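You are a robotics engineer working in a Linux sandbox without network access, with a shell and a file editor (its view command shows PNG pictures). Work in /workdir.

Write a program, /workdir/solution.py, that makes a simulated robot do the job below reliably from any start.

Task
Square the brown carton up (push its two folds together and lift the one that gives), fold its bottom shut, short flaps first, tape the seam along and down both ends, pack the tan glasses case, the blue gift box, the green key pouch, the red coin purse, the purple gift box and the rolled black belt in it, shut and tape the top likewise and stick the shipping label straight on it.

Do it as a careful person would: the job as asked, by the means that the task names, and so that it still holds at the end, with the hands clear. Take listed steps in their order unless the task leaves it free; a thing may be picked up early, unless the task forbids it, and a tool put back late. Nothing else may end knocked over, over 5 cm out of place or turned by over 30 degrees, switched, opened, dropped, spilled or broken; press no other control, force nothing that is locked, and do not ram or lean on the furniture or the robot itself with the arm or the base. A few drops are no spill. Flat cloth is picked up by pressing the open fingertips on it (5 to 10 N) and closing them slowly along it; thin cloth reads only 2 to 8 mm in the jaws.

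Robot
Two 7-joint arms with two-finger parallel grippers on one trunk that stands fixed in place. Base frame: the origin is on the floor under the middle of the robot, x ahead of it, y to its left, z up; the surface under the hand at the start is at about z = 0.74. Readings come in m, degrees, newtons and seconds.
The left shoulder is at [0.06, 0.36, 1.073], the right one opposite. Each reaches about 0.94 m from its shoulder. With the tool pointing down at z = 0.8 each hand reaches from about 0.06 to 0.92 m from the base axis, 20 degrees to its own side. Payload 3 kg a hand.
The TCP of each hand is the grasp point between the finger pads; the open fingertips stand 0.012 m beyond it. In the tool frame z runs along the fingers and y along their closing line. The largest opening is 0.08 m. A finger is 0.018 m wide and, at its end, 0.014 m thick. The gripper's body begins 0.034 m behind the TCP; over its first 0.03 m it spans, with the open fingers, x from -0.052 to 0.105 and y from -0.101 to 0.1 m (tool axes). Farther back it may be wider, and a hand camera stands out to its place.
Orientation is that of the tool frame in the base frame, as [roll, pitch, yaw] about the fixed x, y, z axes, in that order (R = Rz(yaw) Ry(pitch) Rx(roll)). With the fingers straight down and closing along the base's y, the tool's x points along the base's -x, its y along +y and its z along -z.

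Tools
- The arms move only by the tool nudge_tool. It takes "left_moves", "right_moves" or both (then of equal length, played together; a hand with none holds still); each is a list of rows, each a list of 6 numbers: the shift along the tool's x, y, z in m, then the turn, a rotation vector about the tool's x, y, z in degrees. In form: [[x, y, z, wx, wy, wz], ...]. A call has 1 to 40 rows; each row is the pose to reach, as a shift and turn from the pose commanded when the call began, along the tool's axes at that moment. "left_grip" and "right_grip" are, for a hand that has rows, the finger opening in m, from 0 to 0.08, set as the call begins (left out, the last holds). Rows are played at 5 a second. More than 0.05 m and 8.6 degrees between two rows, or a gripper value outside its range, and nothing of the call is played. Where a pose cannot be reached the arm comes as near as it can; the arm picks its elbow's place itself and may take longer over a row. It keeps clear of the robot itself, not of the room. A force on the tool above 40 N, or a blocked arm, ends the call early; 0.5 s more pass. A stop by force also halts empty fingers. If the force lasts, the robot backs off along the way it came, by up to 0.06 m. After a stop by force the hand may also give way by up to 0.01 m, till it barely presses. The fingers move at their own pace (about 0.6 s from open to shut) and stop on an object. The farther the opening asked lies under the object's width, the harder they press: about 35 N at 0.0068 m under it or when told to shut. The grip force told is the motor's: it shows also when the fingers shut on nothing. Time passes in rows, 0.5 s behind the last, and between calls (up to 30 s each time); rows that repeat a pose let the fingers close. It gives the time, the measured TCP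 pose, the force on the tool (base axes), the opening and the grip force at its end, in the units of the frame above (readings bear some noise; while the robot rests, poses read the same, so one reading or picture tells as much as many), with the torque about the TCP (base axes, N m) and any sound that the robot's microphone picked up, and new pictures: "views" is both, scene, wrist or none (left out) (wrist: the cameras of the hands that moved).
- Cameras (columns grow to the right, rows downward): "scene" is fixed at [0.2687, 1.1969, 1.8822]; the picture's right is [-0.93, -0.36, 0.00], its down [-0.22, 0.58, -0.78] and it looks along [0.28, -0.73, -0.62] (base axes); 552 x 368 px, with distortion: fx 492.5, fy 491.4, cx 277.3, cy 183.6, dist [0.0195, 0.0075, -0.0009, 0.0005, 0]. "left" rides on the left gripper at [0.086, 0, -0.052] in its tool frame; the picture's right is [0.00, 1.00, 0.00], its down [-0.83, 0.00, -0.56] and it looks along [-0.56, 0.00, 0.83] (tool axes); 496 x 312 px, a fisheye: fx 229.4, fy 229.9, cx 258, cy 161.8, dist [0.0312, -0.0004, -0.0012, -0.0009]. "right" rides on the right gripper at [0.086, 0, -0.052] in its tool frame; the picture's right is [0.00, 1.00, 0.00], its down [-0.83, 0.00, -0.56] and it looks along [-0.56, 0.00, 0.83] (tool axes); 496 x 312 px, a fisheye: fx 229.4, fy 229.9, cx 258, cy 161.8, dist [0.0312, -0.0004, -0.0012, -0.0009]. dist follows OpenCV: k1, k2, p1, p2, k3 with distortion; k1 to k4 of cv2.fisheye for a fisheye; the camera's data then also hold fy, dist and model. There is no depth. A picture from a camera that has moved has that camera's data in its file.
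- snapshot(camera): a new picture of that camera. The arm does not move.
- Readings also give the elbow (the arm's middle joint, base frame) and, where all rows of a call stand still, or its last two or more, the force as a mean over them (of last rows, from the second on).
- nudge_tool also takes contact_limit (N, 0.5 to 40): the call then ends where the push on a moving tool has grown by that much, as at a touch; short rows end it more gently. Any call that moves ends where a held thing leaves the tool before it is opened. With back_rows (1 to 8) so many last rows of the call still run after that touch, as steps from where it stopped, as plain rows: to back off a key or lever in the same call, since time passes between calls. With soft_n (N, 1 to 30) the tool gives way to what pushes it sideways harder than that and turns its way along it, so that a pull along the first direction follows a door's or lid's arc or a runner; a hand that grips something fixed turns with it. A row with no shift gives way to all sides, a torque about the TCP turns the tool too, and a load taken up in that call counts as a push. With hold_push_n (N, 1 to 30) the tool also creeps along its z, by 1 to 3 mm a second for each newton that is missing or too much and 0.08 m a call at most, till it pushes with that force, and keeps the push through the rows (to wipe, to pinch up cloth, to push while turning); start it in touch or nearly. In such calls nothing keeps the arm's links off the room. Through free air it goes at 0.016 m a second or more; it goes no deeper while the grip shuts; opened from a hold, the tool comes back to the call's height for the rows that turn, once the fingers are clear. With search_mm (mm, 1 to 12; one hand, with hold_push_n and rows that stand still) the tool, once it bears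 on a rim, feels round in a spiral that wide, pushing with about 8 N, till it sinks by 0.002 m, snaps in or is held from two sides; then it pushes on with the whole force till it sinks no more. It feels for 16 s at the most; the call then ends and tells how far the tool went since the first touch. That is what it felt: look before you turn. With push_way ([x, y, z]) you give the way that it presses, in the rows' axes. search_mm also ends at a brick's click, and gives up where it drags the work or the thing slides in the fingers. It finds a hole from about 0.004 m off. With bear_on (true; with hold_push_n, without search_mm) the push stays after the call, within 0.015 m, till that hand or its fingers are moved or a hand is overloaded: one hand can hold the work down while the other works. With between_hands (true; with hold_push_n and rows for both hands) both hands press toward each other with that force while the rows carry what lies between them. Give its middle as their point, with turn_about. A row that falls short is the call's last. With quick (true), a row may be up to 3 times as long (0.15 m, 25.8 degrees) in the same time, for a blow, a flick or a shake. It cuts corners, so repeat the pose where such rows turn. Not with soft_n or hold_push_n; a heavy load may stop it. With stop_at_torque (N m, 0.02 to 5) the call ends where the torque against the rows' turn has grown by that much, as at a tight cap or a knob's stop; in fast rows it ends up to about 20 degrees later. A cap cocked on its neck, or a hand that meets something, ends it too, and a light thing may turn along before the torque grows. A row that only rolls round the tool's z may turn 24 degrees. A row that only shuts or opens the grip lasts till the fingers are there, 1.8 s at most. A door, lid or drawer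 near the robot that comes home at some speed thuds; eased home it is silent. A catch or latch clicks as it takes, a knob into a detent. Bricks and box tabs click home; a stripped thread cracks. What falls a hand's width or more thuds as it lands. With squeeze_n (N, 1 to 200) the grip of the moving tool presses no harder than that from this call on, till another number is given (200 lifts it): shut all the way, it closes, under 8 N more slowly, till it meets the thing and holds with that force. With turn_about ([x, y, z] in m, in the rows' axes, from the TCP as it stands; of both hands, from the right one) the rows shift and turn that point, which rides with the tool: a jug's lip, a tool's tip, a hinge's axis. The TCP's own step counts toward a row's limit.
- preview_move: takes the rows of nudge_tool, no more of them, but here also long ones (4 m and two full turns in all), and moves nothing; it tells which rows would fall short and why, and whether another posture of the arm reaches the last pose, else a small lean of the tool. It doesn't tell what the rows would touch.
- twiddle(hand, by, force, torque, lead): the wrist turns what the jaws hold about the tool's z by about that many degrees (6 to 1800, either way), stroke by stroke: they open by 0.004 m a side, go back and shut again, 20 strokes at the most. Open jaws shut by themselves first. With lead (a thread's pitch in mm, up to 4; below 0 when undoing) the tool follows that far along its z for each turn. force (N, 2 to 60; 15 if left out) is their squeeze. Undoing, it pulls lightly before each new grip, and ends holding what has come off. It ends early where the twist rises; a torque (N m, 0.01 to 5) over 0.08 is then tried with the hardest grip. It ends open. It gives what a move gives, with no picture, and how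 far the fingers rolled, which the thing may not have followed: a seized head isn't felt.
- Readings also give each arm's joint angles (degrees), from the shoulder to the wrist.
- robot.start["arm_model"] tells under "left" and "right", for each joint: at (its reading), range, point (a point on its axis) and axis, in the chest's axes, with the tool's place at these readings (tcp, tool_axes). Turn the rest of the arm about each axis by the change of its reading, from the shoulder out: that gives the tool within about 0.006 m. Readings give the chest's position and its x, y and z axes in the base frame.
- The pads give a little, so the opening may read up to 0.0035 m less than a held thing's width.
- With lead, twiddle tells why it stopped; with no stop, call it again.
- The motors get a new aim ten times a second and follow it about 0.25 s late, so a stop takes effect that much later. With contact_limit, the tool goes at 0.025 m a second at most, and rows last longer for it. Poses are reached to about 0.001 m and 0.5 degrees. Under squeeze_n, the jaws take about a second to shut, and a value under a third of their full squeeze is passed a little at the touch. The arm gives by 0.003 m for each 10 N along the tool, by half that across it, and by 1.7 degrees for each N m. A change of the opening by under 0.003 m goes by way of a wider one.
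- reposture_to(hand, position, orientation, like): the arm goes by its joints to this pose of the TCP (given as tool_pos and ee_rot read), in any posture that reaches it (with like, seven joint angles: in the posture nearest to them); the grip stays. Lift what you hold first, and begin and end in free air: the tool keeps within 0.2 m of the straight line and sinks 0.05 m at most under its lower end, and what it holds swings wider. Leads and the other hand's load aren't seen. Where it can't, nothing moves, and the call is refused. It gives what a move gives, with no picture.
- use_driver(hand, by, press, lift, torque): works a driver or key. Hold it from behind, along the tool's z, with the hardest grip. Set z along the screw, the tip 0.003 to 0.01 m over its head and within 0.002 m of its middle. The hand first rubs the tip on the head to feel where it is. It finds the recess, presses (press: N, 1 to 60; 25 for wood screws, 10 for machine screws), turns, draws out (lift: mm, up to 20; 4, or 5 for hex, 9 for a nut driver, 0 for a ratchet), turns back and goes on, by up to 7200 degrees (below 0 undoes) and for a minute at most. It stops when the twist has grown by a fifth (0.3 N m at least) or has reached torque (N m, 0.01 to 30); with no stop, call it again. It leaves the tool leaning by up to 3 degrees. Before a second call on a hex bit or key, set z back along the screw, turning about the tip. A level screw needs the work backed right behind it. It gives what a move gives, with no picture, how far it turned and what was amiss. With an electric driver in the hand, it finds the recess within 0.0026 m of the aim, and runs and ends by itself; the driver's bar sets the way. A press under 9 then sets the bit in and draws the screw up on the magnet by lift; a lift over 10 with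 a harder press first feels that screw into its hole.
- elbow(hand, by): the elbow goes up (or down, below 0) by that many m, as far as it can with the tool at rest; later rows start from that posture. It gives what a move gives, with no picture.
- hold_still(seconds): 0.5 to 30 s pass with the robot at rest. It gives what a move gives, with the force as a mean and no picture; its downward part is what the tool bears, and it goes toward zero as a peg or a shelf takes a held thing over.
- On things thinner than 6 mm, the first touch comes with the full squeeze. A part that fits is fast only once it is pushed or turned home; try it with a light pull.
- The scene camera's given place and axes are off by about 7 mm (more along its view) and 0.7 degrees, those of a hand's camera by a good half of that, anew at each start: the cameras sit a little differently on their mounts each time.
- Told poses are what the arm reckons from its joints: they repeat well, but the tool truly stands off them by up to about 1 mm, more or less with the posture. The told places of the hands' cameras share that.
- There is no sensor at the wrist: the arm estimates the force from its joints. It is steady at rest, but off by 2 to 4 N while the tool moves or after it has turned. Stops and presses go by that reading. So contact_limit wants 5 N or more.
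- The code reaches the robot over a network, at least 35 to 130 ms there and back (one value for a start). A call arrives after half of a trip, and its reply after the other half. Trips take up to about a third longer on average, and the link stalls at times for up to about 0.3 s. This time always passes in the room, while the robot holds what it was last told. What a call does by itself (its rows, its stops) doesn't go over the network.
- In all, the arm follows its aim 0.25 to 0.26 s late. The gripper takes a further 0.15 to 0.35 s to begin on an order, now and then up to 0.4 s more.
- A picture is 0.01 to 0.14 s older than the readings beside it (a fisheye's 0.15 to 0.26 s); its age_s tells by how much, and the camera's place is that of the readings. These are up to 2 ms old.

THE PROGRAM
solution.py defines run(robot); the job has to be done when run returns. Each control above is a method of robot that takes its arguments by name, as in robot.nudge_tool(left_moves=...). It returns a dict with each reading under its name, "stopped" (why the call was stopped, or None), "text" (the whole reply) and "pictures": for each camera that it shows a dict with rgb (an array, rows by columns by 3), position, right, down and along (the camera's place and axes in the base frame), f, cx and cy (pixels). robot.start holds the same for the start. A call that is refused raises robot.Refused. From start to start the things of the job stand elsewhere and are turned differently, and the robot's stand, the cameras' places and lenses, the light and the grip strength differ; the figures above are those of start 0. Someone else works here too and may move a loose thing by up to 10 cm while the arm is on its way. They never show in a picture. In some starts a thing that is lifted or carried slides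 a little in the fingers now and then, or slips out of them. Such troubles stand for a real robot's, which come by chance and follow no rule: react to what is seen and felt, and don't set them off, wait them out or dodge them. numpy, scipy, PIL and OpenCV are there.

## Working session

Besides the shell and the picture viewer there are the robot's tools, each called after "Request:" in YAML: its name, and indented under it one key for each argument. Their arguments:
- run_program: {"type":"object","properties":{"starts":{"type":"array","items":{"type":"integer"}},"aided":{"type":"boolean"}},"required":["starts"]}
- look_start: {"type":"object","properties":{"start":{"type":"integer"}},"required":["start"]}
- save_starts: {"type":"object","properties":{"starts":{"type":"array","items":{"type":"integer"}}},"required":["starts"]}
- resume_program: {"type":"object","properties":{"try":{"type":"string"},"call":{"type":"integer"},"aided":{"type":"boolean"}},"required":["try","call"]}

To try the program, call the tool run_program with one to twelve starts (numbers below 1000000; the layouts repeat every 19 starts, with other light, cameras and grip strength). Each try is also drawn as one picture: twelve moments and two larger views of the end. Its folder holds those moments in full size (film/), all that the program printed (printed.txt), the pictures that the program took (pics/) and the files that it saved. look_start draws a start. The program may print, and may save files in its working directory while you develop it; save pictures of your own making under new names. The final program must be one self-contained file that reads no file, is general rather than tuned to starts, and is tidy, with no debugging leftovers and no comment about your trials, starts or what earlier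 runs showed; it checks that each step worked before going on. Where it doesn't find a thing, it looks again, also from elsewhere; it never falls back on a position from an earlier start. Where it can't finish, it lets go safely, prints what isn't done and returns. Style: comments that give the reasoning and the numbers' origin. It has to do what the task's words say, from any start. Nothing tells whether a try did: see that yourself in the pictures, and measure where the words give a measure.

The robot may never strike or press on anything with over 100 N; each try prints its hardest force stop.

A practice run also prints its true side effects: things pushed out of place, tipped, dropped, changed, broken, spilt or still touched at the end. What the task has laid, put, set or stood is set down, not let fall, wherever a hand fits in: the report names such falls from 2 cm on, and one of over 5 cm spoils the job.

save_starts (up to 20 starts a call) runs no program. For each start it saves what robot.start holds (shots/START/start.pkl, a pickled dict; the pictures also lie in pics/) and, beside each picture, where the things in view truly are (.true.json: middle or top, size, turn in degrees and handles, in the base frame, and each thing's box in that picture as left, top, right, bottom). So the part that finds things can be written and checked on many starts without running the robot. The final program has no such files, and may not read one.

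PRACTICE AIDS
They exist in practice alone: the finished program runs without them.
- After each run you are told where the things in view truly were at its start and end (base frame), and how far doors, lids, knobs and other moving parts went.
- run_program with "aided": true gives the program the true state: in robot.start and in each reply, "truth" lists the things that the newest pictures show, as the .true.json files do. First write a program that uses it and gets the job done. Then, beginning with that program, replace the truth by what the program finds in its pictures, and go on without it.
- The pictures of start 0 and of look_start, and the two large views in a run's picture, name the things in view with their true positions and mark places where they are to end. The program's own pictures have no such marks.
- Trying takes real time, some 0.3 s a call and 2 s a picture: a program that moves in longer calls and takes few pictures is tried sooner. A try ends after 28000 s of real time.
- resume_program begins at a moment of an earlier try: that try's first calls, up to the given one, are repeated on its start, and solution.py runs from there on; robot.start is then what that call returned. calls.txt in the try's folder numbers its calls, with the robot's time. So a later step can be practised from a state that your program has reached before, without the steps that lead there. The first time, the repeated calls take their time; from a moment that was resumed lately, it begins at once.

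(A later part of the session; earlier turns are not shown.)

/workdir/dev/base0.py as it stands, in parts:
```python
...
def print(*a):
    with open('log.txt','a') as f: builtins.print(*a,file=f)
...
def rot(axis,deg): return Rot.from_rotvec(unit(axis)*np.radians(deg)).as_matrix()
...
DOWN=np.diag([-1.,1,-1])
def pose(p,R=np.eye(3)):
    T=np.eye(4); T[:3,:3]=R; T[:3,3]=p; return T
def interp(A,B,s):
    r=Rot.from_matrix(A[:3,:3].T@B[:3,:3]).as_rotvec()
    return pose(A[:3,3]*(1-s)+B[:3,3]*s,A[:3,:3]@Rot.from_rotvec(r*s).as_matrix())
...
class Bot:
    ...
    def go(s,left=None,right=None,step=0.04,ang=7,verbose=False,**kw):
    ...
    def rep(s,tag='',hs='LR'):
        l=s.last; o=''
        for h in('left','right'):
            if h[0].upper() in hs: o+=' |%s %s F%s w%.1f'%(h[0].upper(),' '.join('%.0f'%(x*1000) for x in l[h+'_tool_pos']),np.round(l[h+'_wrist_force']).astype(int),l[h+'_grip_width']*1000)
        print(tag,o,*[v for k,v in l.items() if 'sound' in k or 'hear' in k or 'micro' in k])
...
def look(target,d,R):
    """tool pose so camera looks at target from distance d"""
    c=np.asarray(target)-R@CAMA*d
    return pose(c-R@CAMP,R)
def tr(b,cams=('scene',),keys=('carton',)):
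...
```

View /workdir/v/a.png

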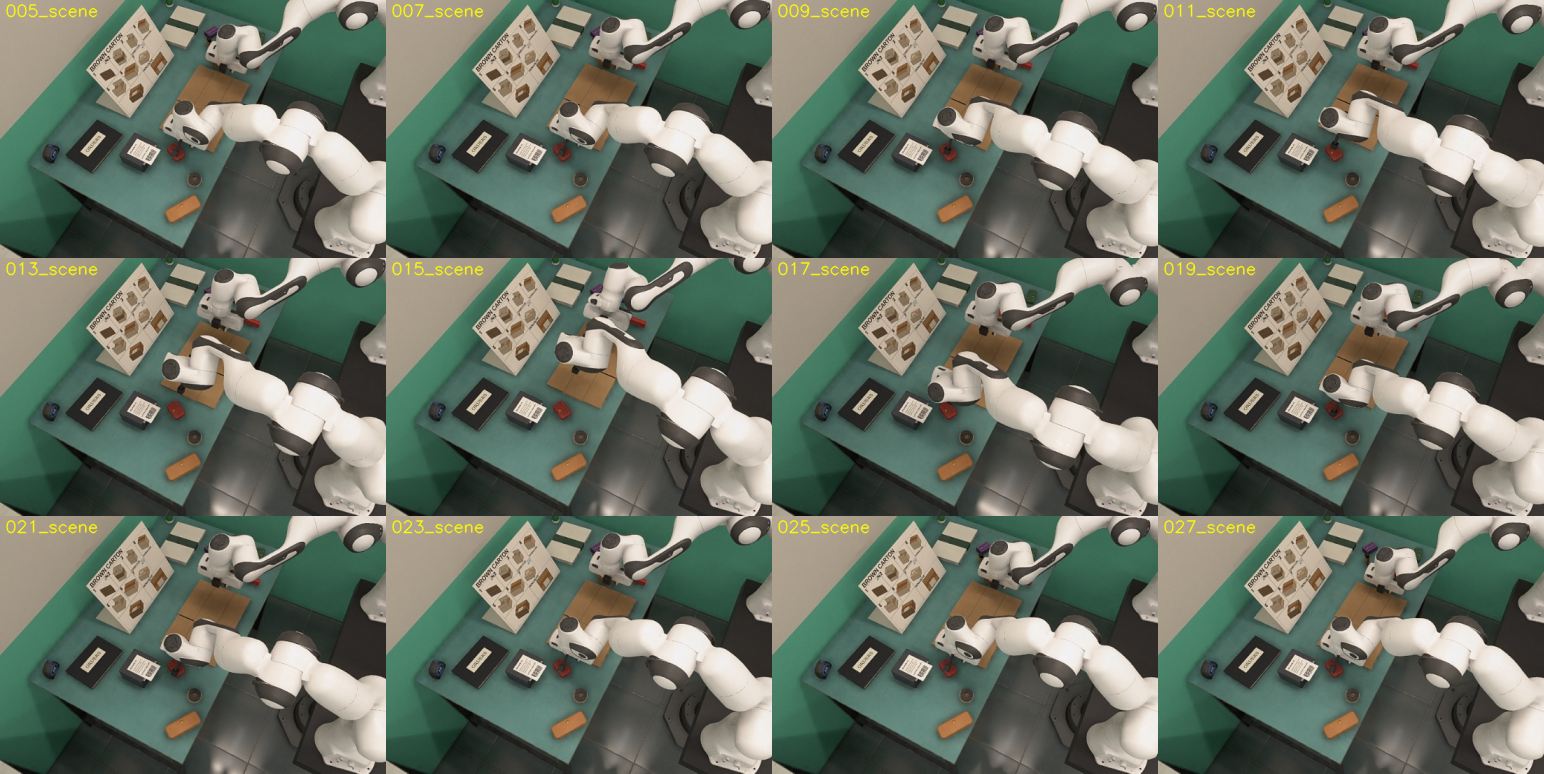

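```bash
cd /workdir && ls && ls runs dev v && cat dev/base0.py && cat dev/e2.py
```

```text
dev
pics
runs
shots
solution.py
start0
v
dev:
base0.py
cam0.py
e1.py
e2.py
mont.py
show.sh

runs:
002_start2
003_start2
003_start3
004_start15
004_start2
005_start15
005_start2
006_start2
007_start15
008_start15
009_start15
010_start15
011_start2
012_start11
012_start18

v:
a.png
b.png
c.png
r0.png
s0.png
scene0.png
scene1.png
import numpy as np, cv2, pickle, builtins
def print(*a):
    with open('log.txt','a') as f: builtins.print(*a,file=f)
from scipy.spatial.transform import Rotation as Rot, Slerp
def unit(v):
    v=np.asarray(v,float); return v/np.linalg.norm(v)
def rot(axis,deg): return Rot.from_rotvec(unit(axis)*np.radians(deg)).as_matrix()
X,Y,Z=np.eye(3)
DOWN=np.diag([-1.,1,-1])
def pose(p,R=np.eye(3)):
    T=np.eye(4); T[:3,:3]=R; T[:3,3]=p; return T
def interp(A,B,s):
    r=Rot.from_matrix(A[:3,:3].T@B[:3,:3]).as_rotvec()
    return pose(A[:3,3]*(1-s)+B[:3,3]*s,A[:3,:3]@Rot.from_rotvec(r*s).as_matrix())
def dist(A,B):
    return np.linalg.norm(A[:3,3]-B[:3,3]),np.degrees(Rot.from_matrix(A[:3,:3].T@B[:3,:3]).magnitude())
class Bot:
    def __init__(s,robot):
        s.r=robot; s.last=robot.start; s.cmd={h:s.meas(h) for h in('left','right')}; s.n=0
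    def meas(s,h):
        return pose(s.last[h+'_tool_pos'],Rot.from_euler('xyz',s.last[h+'_ee_rot'],degrees=True).as_matrix())
    def go(s,left=None,right=None,step=0.04,ang=7,verbose=False,**kw):
        W={h:(w if isinstance(w,list) else [w]) for h,w in(('left',left),('right',right)) if w is not None}
        n=max(len(w) for w in W.values())
        rows={h:[] for h in W}; cur={h:s.cmd[h] for h in W}
        for i in range(n):
            nxt={h:W[h][min(i,len(W[h])-1)] for h in W}
            k=max(1,max(int(np.ceil(max(dist(cur[h],nxt[h])[0]/step,dist(cur[h],nxt[h])[1]/ang)-1e-6)) for h in W))
            for h in W: rows[h]+=[interp(cur[h],nxt[h],(j+1)/k) for j in range(k)]
            cur=nxt
        N=len(next(iter(rows.values())))
        views=kw.pop('views',None)
        for a in range(0,N,40):
            args=dict(kw)
            for h in W:
                I=np.linalg.inv(s.cmd[h]); rr=[]
                for T in rows[h][a:a+40]:
                    D=I@T; rr.append([float(x) for x in D[:3,3]]+[float(x) for x in Rot.from_matrix(D[:3,:3]).as_rotvec(degrees=True)])
                args[h+'_moves']=rr
            if views and a+40>=N: args['views']=views
            s.last=s.r.nudge_tool(**args)
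            if verbose: print(s.last['text'])
            for l in s.last['text'].split('\n'):
                if not l.startswith(('left_','right_','clock','chest','left joints','right joints','stopped in')) and 'out of reach' not in l: print('   !',l[:300])
            for h in W:
                T=rows[h][min(a+40,N)-1]; d=dist(T,s.meas(h))
                if s.last['stopped'] or 'hold_push_n' in kw or 'soft_n' in kw or (h+" hand out of reach") in s.last["text"]:
                    print('resync',h,(s.last['stopped'] or '')[:70],np.round(d,4),*[l[55:] for l in s.last['text'].split('\n') if 'out of reach' in l]); s.cmd[h]=s.meas(h)
                else: s.cmd[h]=T
            if s.last['stopped']: break
        return s.last
    def snap(s,cam,name=None):
        r=s.r.snapshot(camera=cam); p=r['pictures'][cam]
        if name: pickle.dump(dict(pic=p,truth=r.get('truth'),L=s.meas('left'),R=s.meas('right')),open(name+'.pkl','wb'))
        s.truth=r.get('truth')
        return p
    def rep(s,tag='',hs='LR'):
        l=s.last; o=''
        for h in('left','right'):
            if h[0].upper() in hs: o+=' |%s %s F%s w%.1f'%(h[0].upper(),' '.join('%.0f'%(x*1000) for x in l[h+'_tool_pos']),np.round(l[h+'_wrist_force']).astype(int),l[h+'_grip_width']*1000)
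        print(tag,o,*[v for k,v in l.items() if 'sound' in k or 'hear' in k or 'micro' in k])
CAMP=np.array([0.086,0,-0.052]); CAMA=unit([-0.5625,0,0.8268])
def look(target,d,R):
    """tool pose so camera looks at target from distance d"""
    c=np.asarray(target)-R@CAMA*d
    return pose(c-R@CAMP,R)
def tr(b,cams=('scene',),keys=('carton',)):
    d={}
    for c in cams:
        b.snap(c)
        for t in b.truth: d[t['name']]=t
    o=[]
    for n,t in d.items():
        if any(k in n for k in keys):
            if 'now' in t: o.append('%s=%g'%(n.replace('brown carton ',''),t['now']))
            else: o.append('%s %s yaw %s tilt %s'%(n,t.get('centre',t.get('top')),t.get('yaw'),t.get('tilt')))
    print('   TRUTH','; '.join(o))
LIM=np.array([[-164,164],[-99,99],[-164,164],[6,174],[-164,164],[-33,179],[-209,119]],float)
LINK=np.array([[0,0,0],[0,0,0],[0,0,0],[0.0825,0,0.316],[-0.0825,0,0.384],[0,0,0],[-0.088,0,0]])
def fk(h,q):
    s=1 if h=='right' else -1
    p=np.array([0.06,-0.36*s,1.073]); R=np.eye(3); P=[];A=[]
    for i in range(7):
        p=p+R@LINK[i]; a=np.radians(q[i])
        if i%2:
            A.append(R[:,1]); c,n=np.cos(a),np.sin(a); R=R@np.array([[c,0,n],[0,1,0],[-n,0,c]])
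        else:
            A.append(s*R[:,2]); c,n=np.cos(a),s*np.sin(a); R=R@np.array([[c,-n,0],[n,c,0],[0,0,1]])
        P.append(p)
    return pose(p+0.207*R[:,2],R),np.array(P),np.array(A)
def ik(h,T,q,it=30,centre=0.0):
    q=np.array(q,float)
    for k in range(it):
        F,P,A=fk(h,q)
        e=np.r_[T[:3,3]-F[:3,3],0.3*Rot.from_matrix(T[:3,:3]@F[:3,:3].T).as_rotvec()]
        if np.abs(e).max()<1e-4 and (not centre or k>it*0.7): break
        J=np.vstack([np.cross(A,F[:3,3]-P).T,0.3*A.T])
        Ji=J.T@np.linalg.inv(J@J.T+1e-4*np.eye(6)); dq=Ji@e
        if centre and k<=it*0.7:
            u=(q-LIM.mean(1))/(np.diff(LIM)[:,0]/2); dq+=(np.eye(7)-Ji@J)@(-centre*u**3)
        dq*=min(1,0.3/(np.abs(dq).max()+1e-9))
        q=np.clip(q+np.degrees(dq),LIM[:,0],LIM[:,1])
    return q,np.linalg.norm(e)
def track(h,q,W):
    A=fk(h,q)[0]; worst=0; mar=999
    for B in W:
        d=dist(A,B); k=max(1,int(np.ceil(max(d[0]/0.03,d[1]/6))))
        for j in range(k):
            q,e=ik(h,interp(A,B,(j+1)/k),q); worst=max(worst,e); mar=min(mar,np.abs(q[:,None]-LIM).min())
        A=B
    return q,worst,mar
def run(robot):
    b=Bot(robot); k=robot.start['left_tool_pos'][1]
    y0,top={0.2195:(0.05,90),0.3701:(0.05,120),0.3692:(0.15,150)}[k]
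    x=0.73; A,B=0.236,0.166
    def tl(y,z,t):
        R=rot(X,-t)@rot(Z,-90)@DOWN; return pose(np.array([x,y,z])-R@np.array([-0.009,0,0.008]),R)
    def tR(y,z,t):
        R=rot(X,t)@rot(Z,90)@DOWN; return pose(np.array([x,y,z])-R@np.array([-0.009,0,0.004]),R)
    yl=0.156+y0; yr=-0.257+y0
    b.go(left=tl(yl+0.006,0.9,0),right=tR(yr-0.006,0.9,-10),left_grip=0.04,right_grip=0.04); b.rep()
    b.go(left=tl(yl+0.006,0.747,0),right=tR(yr-0.006,0.751,-10),step=0.015); b.rep()
    def P(th,back=False):
        be=np.interp(th,[0,50,90,120,150],[0,0,22,42,65])
        if back: be=np.interp(th,[90,top+1],[0,np.interp(top,[0,50,90,120,150],[0,0,22,42,65])])
        ps=np.radians(180-th+be); bb=np.radians(be)
        yB=yl-0.004-A+np.interp(th,[0,90],[0,-0.03]); zB=0.745
        L=(yB+A*np.cos(bb)+0.003,zB+0.002+A*np.sin(bb)); Rr=(yB+B*np.cos(ps)-0.003,zB+B*np.sin(ps))
        tL=np.clip(th-be-42,0,45); tL=min(tL,20+be)
        return tl(*L,tL),tR(*Rr,max(-10,be-42))
    p=2
    for th in [t for t in(20,45,70,90,120,150) if t<=top]:
        W=[P(a) for a in np.linspace(p,th,10)[1:]]; p=th
        b.go(left=[w[0] for w in W],right=[w[1] for w in W],step=0.01); b.rep(str(th))
        tr(b,('scene',),('wall',))
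    for th in [t for t in(120,90,70,45,20,5) if t<top]:
        W=[P(a,True) for a in np.linspace(p,th,10)[1:]]; p=th
        b.go(left=[w[0] for w in W],right=[w[1] for w in W],step=0.01); b.rep(str(th))
        tr(b,('scene',),('wall',))
```

View /workdir/start0/pics/000_scene.png

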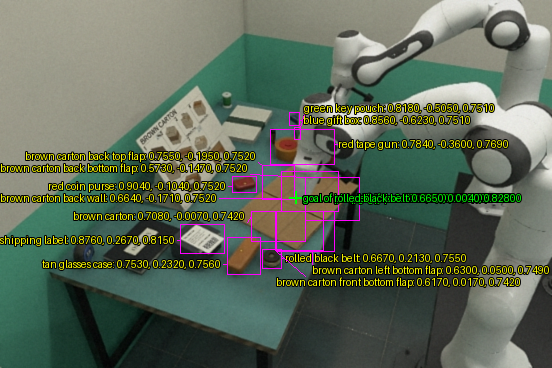

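```bash
cd /workdir && python3 -c "
import json,glob
for f in sorted(glob.glob('shots/2/pics/*.true.json')):
    d=json.load(open(f)); print(f)
    if 'scene' in f:
        for t in d['things']: print(t)
"; cat dev/e1.py; cat runs/005_start2/log.txt | head -60; ls runs/005_start2 runs/005_start2/pics
```

```text
shots/2/pics/000_left.true.json
shots/2/pics/000_right.true.json
shots/2/pics/000_scene.true.json
{'name': 'brown carton', 'centre': [0.738, 0.035, 0.742], 'size': [0.24, 0.101, 0.004], 'yaw': -90.0, 'tilt': 0, 'foot_top_z': [0.74, 0.743], 'box': [252, 181, 323, 236]}
{'name': 'tan glasses case', 'centre': [0.737, 0.368, 0.756], 'size': [0.134, 0.049, 0.032], 'yaw': 106.0, 'tilt': 0, 'foot_top_z': [0.74, 0.772], 'box': [206, 269, 251, 348]}
{'name': 'brown carton inside', 'top': [0.693, 0.035, 0.828], 'size': [0.228, 0.158], 'yaw': -90.0}
{'name': 'blue gift box', 'centre': [0.707, -0.547, 0.751], 'size': [0.095, 0.058, 0.022], 'yaw': -17.0, 'tilt': 0, 'foot_top_z': [0.74, 0.762], 'box': [347, 69, 383, 90]}
{'name': 'green key pouch', 'centre': [0.595, -0.501, 0.751], 'size': [0.084, 0.04, 0.022], 'yaw': 97.0, 'tilt': 0, 'foot_top_z': [0.74, 0.762], 'box': [389, 81, 397, 101]}
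{'name': 'red coin purse', 'centre': [0.735, 0.24, 0.752], 'size': [0.074, 0.05, 0.024], 'yaw': -167.0, 'tilt': 0, 'foot_top_z': [0.74, 0.764], 'box': [238, 241, 281, 270]}
{'name': 'purple gift box', 'centre': [0.88, -0.517, 0.754], 'size': [0.07, 0.045, 0.028], 'yaw': 151.0, 'tilt': 0, 'foot_top_z': [0.74, 0.768], 'box': [297, 65, 322, 83]}
{'name': 'rolled black belt', 'centre': [0.64, 0.277, 0.755], 'size': [0.056, 0.056, 0.03], 'yaw': 103.0, 'tilt': 0, 'foot_top_z': [0.74, 0.77], 'box': [285, 266, 317, 301]}
{'name': 'shipping label', 'centre': [0.848, 0.3, 0.815], 'size': [0.076, 0.114, 0.0], 'yaw': -90.0, 'tilt': 0, 'foot_top_z': [0.814, 0.816], 'box': [150, 217, 226, 263]}
{'name': 'brown carton right bottom flap', 'centre': [0.648, -0.17, 0.745], 'handles': [[0.613, -0.143, 0.744]], 'moves': 'turns', 'axis': [0.0, 1.0, -0.03], 'pivot': [0.691, -0.17, 0.745], 'now': -0.0, 'shut_open': [90.0, 0.0]}
{'name': 'brown carton back bottom flap', 'centre': [0.644, -0.135, 0.752], 'handles': [[0.609, -0.174, 0.752]], 'moves': 'turns', 'axis': [0.0, -1.0, 0.0], 'pivot': [0.687, -0.135, 0.752], 'now': 0.0, 'shut_open': [90.0, 0.0], 'box': [323, 128, 380, 189]}
{'name': 'brown carton left bottom flap', 'centre': [0.648, 0.07, 0.749], 'handles': [[0.613, 0.043, 0.75]], 'moves': 'turns', 'axis': [0.0, -1.0, 0.03], 'pivot': [0.691, 0.07, 0.749], 'now': 0.0, 'shut_open': [90.0, 0.0], 'box': [297, 181, 357, 244]}
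{'name': 'brown carton back wall', 'centre': [0.738, -0.135, 0.752], 'moves': 'turns', 'axis': [-1.0, 0.0, 0.0], 'pivot': [0.738, -0.255, 0.75], 'now': 178.0, 'shut_open': [90.0, 0.0], 'box': [281, 120, 348, 182]}
{'name': 'brown carton front bottom flap', 'centre': [0.644, 0.035, 0.742], 'handles': [[0.609, 0.074, 0.742]], 'moves': 'turns', 'axis': [0.0, 1.0, 0.0], 'pivot': [0.687, 0.035, 0.742], 'now': 0.0, 'shut_open': [90.0, 0.0], 'box': [299, 175, 365, 245]}
{'name': 'red tape gun', 'centre': [0.752, -0.35, 0.769], 'size': [0.307, 0.125, 0.058], 'yaw': 0.0, 'tilt': 0, 'foot_top_z': [0.74, 0.798], 'handles': [[0.658, -0.367, 0.769]], 'box': [289, 75, 391, 118]}
{'name': 'brown carton left wall', 'centre': [0.738, 0.07, 0.749], 'moves': 'turns', 'axis': [-1.0, 0.0, 0.0], 'pivot': [0.738, -0.015, 0.75], 'now': 2.0, 'shut_open': [90.0, 0.0], 'box': [254, 172, 321, 233]}
def run(robot):
    b=Bot(robot)
    print(robot.start.keys()); print([a for a in dir(robot) if not a.startswith('_')])
    b.go(left=pose([0.45,0.45,1.1],DOWN),right=pose([0.5,-0.4,1.1],DOWN),verbose=True,views='scene')
    print(b.last.keys())
    b.go(right=pose([0.85,-0.03,1.15],rot(Y,-30)@DOWN),verbose=True); b.snap('right','a1')
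    b.go(right=pose([0.95,-0.03,1.1],rot(Y,-30)@DOWN)); b.snap('right','a2')
    b.go(right=pose([0.93,-0.03,1.0],rot(Y,-30)@DOWN),verbose=True); b.snap('right','a3')
    b.go(right=pose([0.7,-0.3,1.05],DOWN))
    g=[0.76,-0.35,0.77]
    b.go(right=look(g,0.25,rot(Z,90)@rot(Y,25)@DOWN),left=look([0.83,0.3,0.81],0.22,rot(Y,10)@DOWN)); b.snap('right','g1'); b.snap('left','l1')
    b.go(right=look([0.83,-0.36,0.77],0.18,rot(Z,90)@rot(Y,-15)@DOWN),left=look([0.81,0.3,0.81],0.18,rot(Y,-30)@DOWN)); b.snap('right','g2'); b.snap('left','l2')
    b.go(right=look([0.72,-0.36,0.77],0.18,rot(Z,90)@rot(Y,-15)@DOWN),left=look([0.81,0.3,0.81],0.18,rot(Z,-70)@rot(Y,-35)@DOWN)); b.snap('right','g3'); b.snap('left','l3')
    b.go(right=pose([0.7,-0.3,1.05],DOWN),left=pose([0.6,0.45,1.1],DOWN))
    b.go(right=look([0.72,-0.33,0.77],0.18,rot(Z,-70)@rot(Y,-5)@DOWN),verbose=True); b.snap('right','g4')
    b.go(right=look([0.84,-0.36,0.77],0.18,rot(Z,-70)@rot(Y,-5)@DOWN)); b.snap('right','g5');b.snap('scene')
    b.go(right=pose([0.6,-0.15,1.05],rot(Z,90)@rot(Y,-55)@DOWN),left=pose([0.6,0.05,1.0],DOWN)); b.snap('right','h1')
    b.go(left=pose([0.6,0.05,1.0],rot(Z,-90)@DOWN)); b.snap('right','h2')
    b.go(left=pose([0.6,0.05,1.0],rot(Z,-90)@DOWN),left_grip=0); b.snap('right','h3');b.snap('scene')
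  |L 712 174 912 F[ 0 -7  7] w19.5 |R 712 -271 912 F[ 2  4 -2] w20.3
  |L 712 170 754 F[ 0 -6  8] w19.5 |R 712 -269 755 F[1 4 0] w20.3
resync left stopped in row 1 (left hand): the force on the tool changed by as much [0.0053 0.2943]
  |L 713 155 754 F[ 0  2 -1] w19.5 |R 712 -274 755 F[ 1  3 -2] w20.3
0.14522737834537952
  |L 711 153 754 F[0 6 1] w19.5 |R 713 -275 755 F[0 0 0] w20.3
   TRUTH left wall=2; back wall=178
10  |L 712 152 754 F[ 0  6 -2] w19.5 |R 712 -277 778 F[ 2 -1 -1] w20.3
   TRUTH left wall=2; back wall=178
20  |L 712 148 754 F[ 0 11 -2] w19.5 |R 713 -278 806 F[ 1 -7  0] w20.3
   TRUTH left wall=2; back wall=178
resync right  [0.0147 0.878 ]
30  |L 712 140 754 F[ 2 18 -3] w19.5 |R 713 -283 833 F[  1 -15   2] w20.3
   TRUTH left wall=2; back wall=178
45  |L 712 111 755 F[ 1 12  0] w19.5 |R 713 -264 871 F[ 2 -7  8] w20.3
   TRUTH left wall=50.8; back wall=129.2
60  |L 711 72 756 F[ 1  4 -2] w19.5 |R 712 -260 893 F[2 0 2] w20.3
   TRUTH left wall=68.8; back wall=111.2
75  |L 712 32 757 F[1 5 0] w19.5 |R 712 -260 910 F[ 1  0 -2] w20.3
   TRUTH left wall=84.6; back wall=95.4
runs/005_start2:
calls.txt
film
film.png
log.txt
pics
printed.txt
solution.py

runs/005_start2/pics:
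000_left.json
000_left.png
000_right.json
000_right.png
000_scene.json
000_scene.png
006_left.json
006_left.png
008_scene.json
008_scene.png
010_scene.json
010_scene.png
012_scene.json
012_scene.png
014_scene.json
014_scene.png
016_scene.json
016_scene.png
018_scene.json
018_scene.png
```

View /workdir/runs/005_start2/film.png

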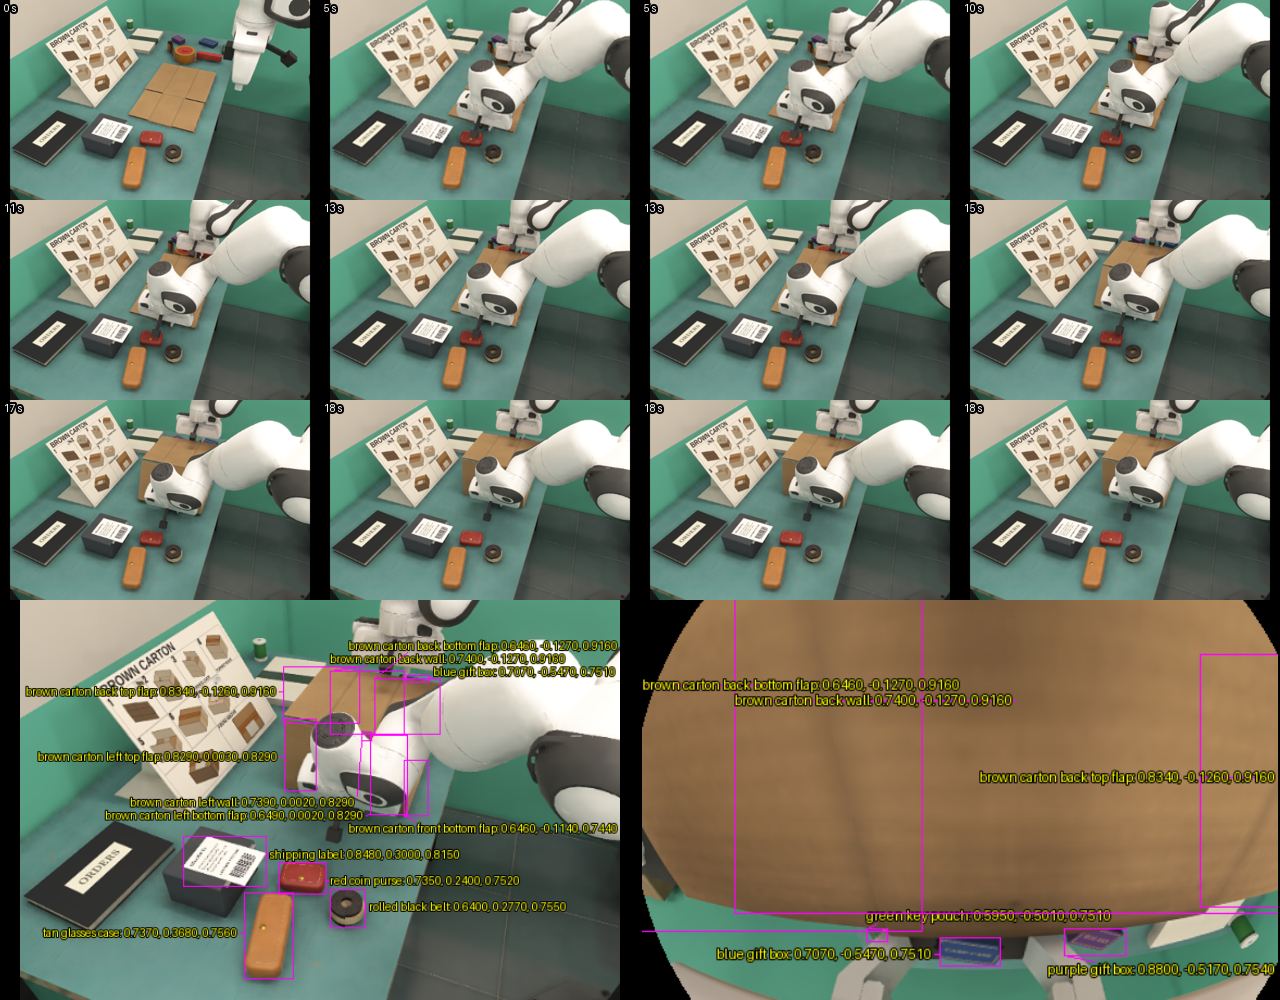

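```bash
cd /workdir && sed -n '/^def run/,$p' runs/005_start2/solution.py; cat runs/005_start2/calls.txt | cut -c1-200; cat runs/005_start2/printed.txt; ls runs/002_start2/pics; cat dev/mont.py dev/show.sh dev/cam0.py
```

```text
def run(robot):
    b=Bot(robot)
    k=robot.start['left_tool_pos'][1]
    if abs(k-0.2195)<1e-3: gun(b)
    if abs(k-0.1903)<1e-3: square(b)
1 3.2 s nudge_tool
2 5.4 s nudge_tool
3 7.1 s nudge_tool
4 7.9 s nudge_tool
5 8.0 s snapshot
6 9.6 s nudge_tool
7 9.7 s snapshot
8 11.3 s nudge_tool
9 11.4 s snapshot
10 12.9 s nudge_tool
11 13.0 s snapshot
12 14.8 s nudge_tool
13 14.9 s snapshot
14 16.5 s nudge_tool
15 16.6 s snapshot
16 18.2 s nudge_tool
17 18.3 s snapshot
000_left.json
000_left.png
000_right.json
000_right.png
000_scene.json
000_scene.png
001_scene.json
001_scene.png
003_right.json
003_right.png
005_right.json
005_right.png
008_right.json
008_right.png
012_right.json
012_right.png
013_left.json
013_left.png
015_right.json
015_right.png
016_left.json
016_left.png
019_right.json
019_right.png
020_left.json
020_left.png
024_right.json
024_right.png
026_right.json
026_right.png
027_scene.json
027_scene.png
030_right.json
030_right.png
032_right.json
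032_right.png
035_right.json
035_right.png
036_scene.json
036_scene.png
import sys,glob,numpy as np,cv2
# usage: mont.py out scale cols files...   (wrist pictures are turned upright)
out,sc,cols=sys.argv[1],float(sys.argv[2]),int(sys.argv[3]); ims=[]
for f in sys.argv[4:]:
    im=cv2.imread(f)
    if ('_left' in f or '_right' in f) : im=im[::-1,::-1]
    im=cv2.resize(im,None,fx=sc,fy=sc,interpolation=cv2.INTER_CUBIC if sc>1 else cv2.INTER_AREA)
    cv2.putText(im,f.split('/')[-1][:-4],(5,16),0,0.55,(0,255,255),1,cv2.LINE_AA); ims.append(im)
H=max(i.shape[0] for i in ims);W=max(i.shape[1] for i in ims); rows=-(-len(ims)//cols)
M=np.zeros((rows*H,cols*W,3),np.uint8)
for k,im in enumerate(ims): M[k//cols*H:k//cols*H+im.shape[0],k%cols*W:k%cols*W+im.shape[1]]=im
cv2.imwrite(out,M)
#!/bin/bash
# show.sh runfolder out scale cols
cd /workdir; cat $1/log.txt; python3 dev/mont.py v/$2.png ${3:-0.9} ${4:-3} $(ls $1/pics/*.png | grep -v /000_)
def project(p,P):
    P=np.asarray(P,float); d=P-p['position']
    x,y,z=d@p['right'],d@p['down'],d@p['along']; k=p['dist']
    if p['model']=='fisheye':
        r=np.hypot(x,y)+1e-12; t=np.arctan2(r,z); t2=t*t
        s=t*(1+t2*(k[0]+t2*(k[1]+t2*(k[2]+t2*k[3]))))/r; u,v=x*s,y*s
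    else:
        x,y=x/z,y/z; r2=x*x+y*y; g=1+r2*(k[0]+r2*(k[1]+r2*k[4]))
        u=x*g+2*k[2]*x*y+k[3]*(r2+2*x*x); v=y*g+k[2]*(r2+2*y*y)+2*k[3]*x*y
    return np.stack([p['cx']+p['f']*u,p['cy']+p['fy']*v],-1)
def ortho(p,o,eu,ev,nu,nv,res):
    U,V=np.meshgrid(np.arange(nu),np.arange(nv))
    P=np.asarray(o)+res*(U[...,None]*np.asarray(eu)+V[...,None]*np.asarray(ev))
    m=project(p,P).astype(np.float32)
    return cv2.remap(p['rgb'],m[...,0],m[...,1],cv2.INTER_CUBIC)
```

```bash
cd /workdir && P=runs/002_start2/pics; python3 dev/mont.py v/a.png 1.3 2 $P/005_right.png $P/012_right.png $P/015_right.png $P/026_right.png $P/016_left.png $P/032_right.png; sed -n '/^def square/,/^def run/p' runs/005_start2/solution.py
```

```text
def square(b):
    RL=rot(X,-5)@rot(Z,-90)@DOWN; RR=rot(X,0)@rot(Z,-90)@DOWN
    def tl(p,R): return pose(np.array(p)-R@np.array([-0.009,0,0.012]),R)
    def tR(p,R): return pose(np.array(p)-R@np.array([0.009,0,0.012]),R)
    x=0.712
    b.go(left=tl([x,0.165,0.9],RL),right=tR([x,-0.262,0.9],RR),left_grip=0.02,right_grip=0.02); b.rep()
    b.go(left=tl([x,0.16,0.743],RL),right=tR([x,-0.259,0.743],RR),step=0.02); b.rep()
    b.go(left=tl([x,0.14,0.743],RL),contact_limit=12); b.rep()
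    yl=(b.cmd['left']@[-0.009,0,0.012,1])[1]; print(yl)
    b.go(left=tl([x,yl-0.005,0.743],RL)); b.rep()
    tr(b,('left',),('wall',))
    def P(th):
        t=np.radians(th); d=0.166*(1-np.cos(t))
        return tl([x,yl-d-0.005,0.743+0.018*np.sin(np.radians(min(20,th/3)))],rot(X,-5-min(20,th/3))@rot(Z,-90)@DOWN),tR([x,-0.259,0.743+0.166*(np.sin(t)-0.035)],RR)
    p=2
    for th in (10,20,30,45,60,75):
        W=[P(a) for a in np.linspace(p,th,6)[1:]]; p=th
        b.go(left=[w[0] for w in W],right=[w[1] for w in W],step=0.01); b.rep(str(th))
        tr(b,('scene',),('wall',))
NOSE=np.array([-0.196,-0.034,0])
def gun(b):
    b.go(right=pose([0.70,-0.317,0.86],DOWN),left=pose([0.7,0.25,1.0],rot(Z,-90)@DOWN),right_grip=0.05)
    b.go(right=pose([0.70,-0.317,0.769],DOWN))
    b.go(right=[b.cmd['right']]*3,right_grip=0)
    b.go(right=pose([0.70,-0.317,1.0],DOWN),step=0.02); b.rep()
    RG=np.array([Z,-Y,X]).T
    def G(p,a=0):
        R=rot(X,a)@RG
        return pose(np.array(p)-R@NOSE,R)
    x=0.74;y=-0.1;a=35
    b.go(right=G([x,y,0.87],a));b.go(right=G([x,y,0.785],a),left=pose([0.74,0.16,0.78],rot(Z,-90)@rot(Y,-25)@DOWN)); b.rep()
    b.go(left=pose([0.74,0.16,0.74],rot(Z,-90)@rot(Y,-25)@DOWN),contact_limit=15); b.rep()
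    b.go(left=pose([0,0,-0.004])@b.cmd['left']); b.rep()
    for z in (0.77,0.765,0.762,0.759,0.756):
        b.go(right=G([x,y,z],a)); b.rep(str(z))
    tr(b,('left',),('gun','tape'))
    for y in (-0.09,-0.08,-0.06,-0.02):
        b.go(right=G([x,y,z],a),step=0.005); b.rep(str(y))
    tr(b,('left',),('gun','tape'))
    b.go(right=G([x,0.0,z+0.03],a),step=0.005); b.rep('up')
    tr(b,('left','scene'),('gun','tape'))
def run(robot):
```

View /workdir/v/a.png

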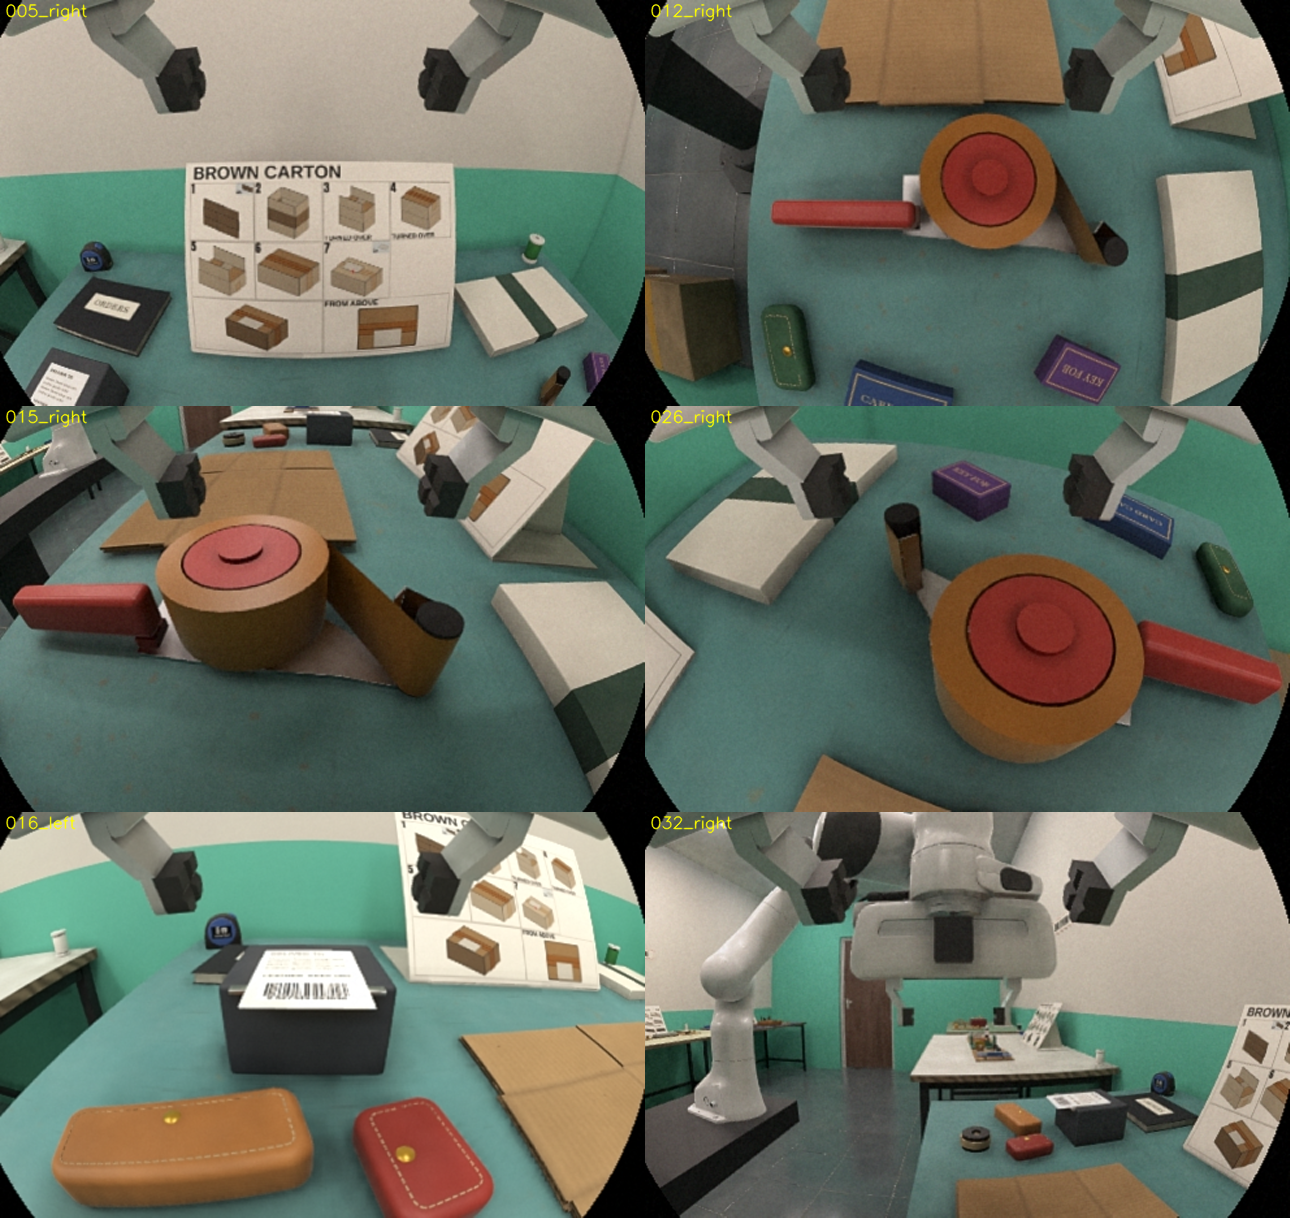

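```bash
cd /workdir && cat > dev/e3.py <<'EOF'
def run(robot):
    b=Bot(robot); x=0.738
    RR=rot(Z,-90)@DOWN
    b.rep('start')
    b.go(right=pose([0.712,-0.243,0.905],RR),step=0.01); b.rep()
    b.go(right=pose([0.712,-0.243,0.87],RR),contact_limit=15); b.rep('down')
    b.go(right=pose([0,0,-0.004])@b.cmd['right']); b.rep('press')
    b.go(left=[pose([0,0.04,0.02])@b.cmd['left'],pose([0.55,0.25,1.0],rot(Z,-45)@DOWN),look([0.62,-0.08,0.82],0.3,rot(Z,-20)@rot(Y,-35)@DOWN)],step=0.03); b.rep('left off')
    tr(b,('left',),('wall','front bottom','right'))
    yB=-0.232; zB=0.744
    def P(th,r=0.135):
        t=np.radians(th); e=np.array([0,-np.cos(t),np.sin(t)]); n=np.array([0,-np.sin(t),-np.cos(t)])
        R=rot(X,np.interp(th,[90,150],[0,10]))@RR
        return pose(np.array([0.712,yB,zB])+r*e+0.003*n-R@np.array([0.009,0,0.012]),R)
    b.go(right=[P(a,0.122) for a in range(95,121,5)],step=0.01); b.rep('120','R'); tr(b,('left',),('wall',))
    b.go(right=[P(a,0.122) for a in range(125,151,5)],step=0.01); b.rep('150','R'); tr(b,('left',),('wall',))
    for th in (135,120,105,90,75):
        b.go(right=[P(th+10,0.125),P(th+5,0.125),P(th,0.125)],step=0.01); b.rep(str(th),'R'); tr(b,('left',),('wall',))
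EOF
cat dev/base0.py dev/e3.py > solution.py
```

```text
(no output)
```

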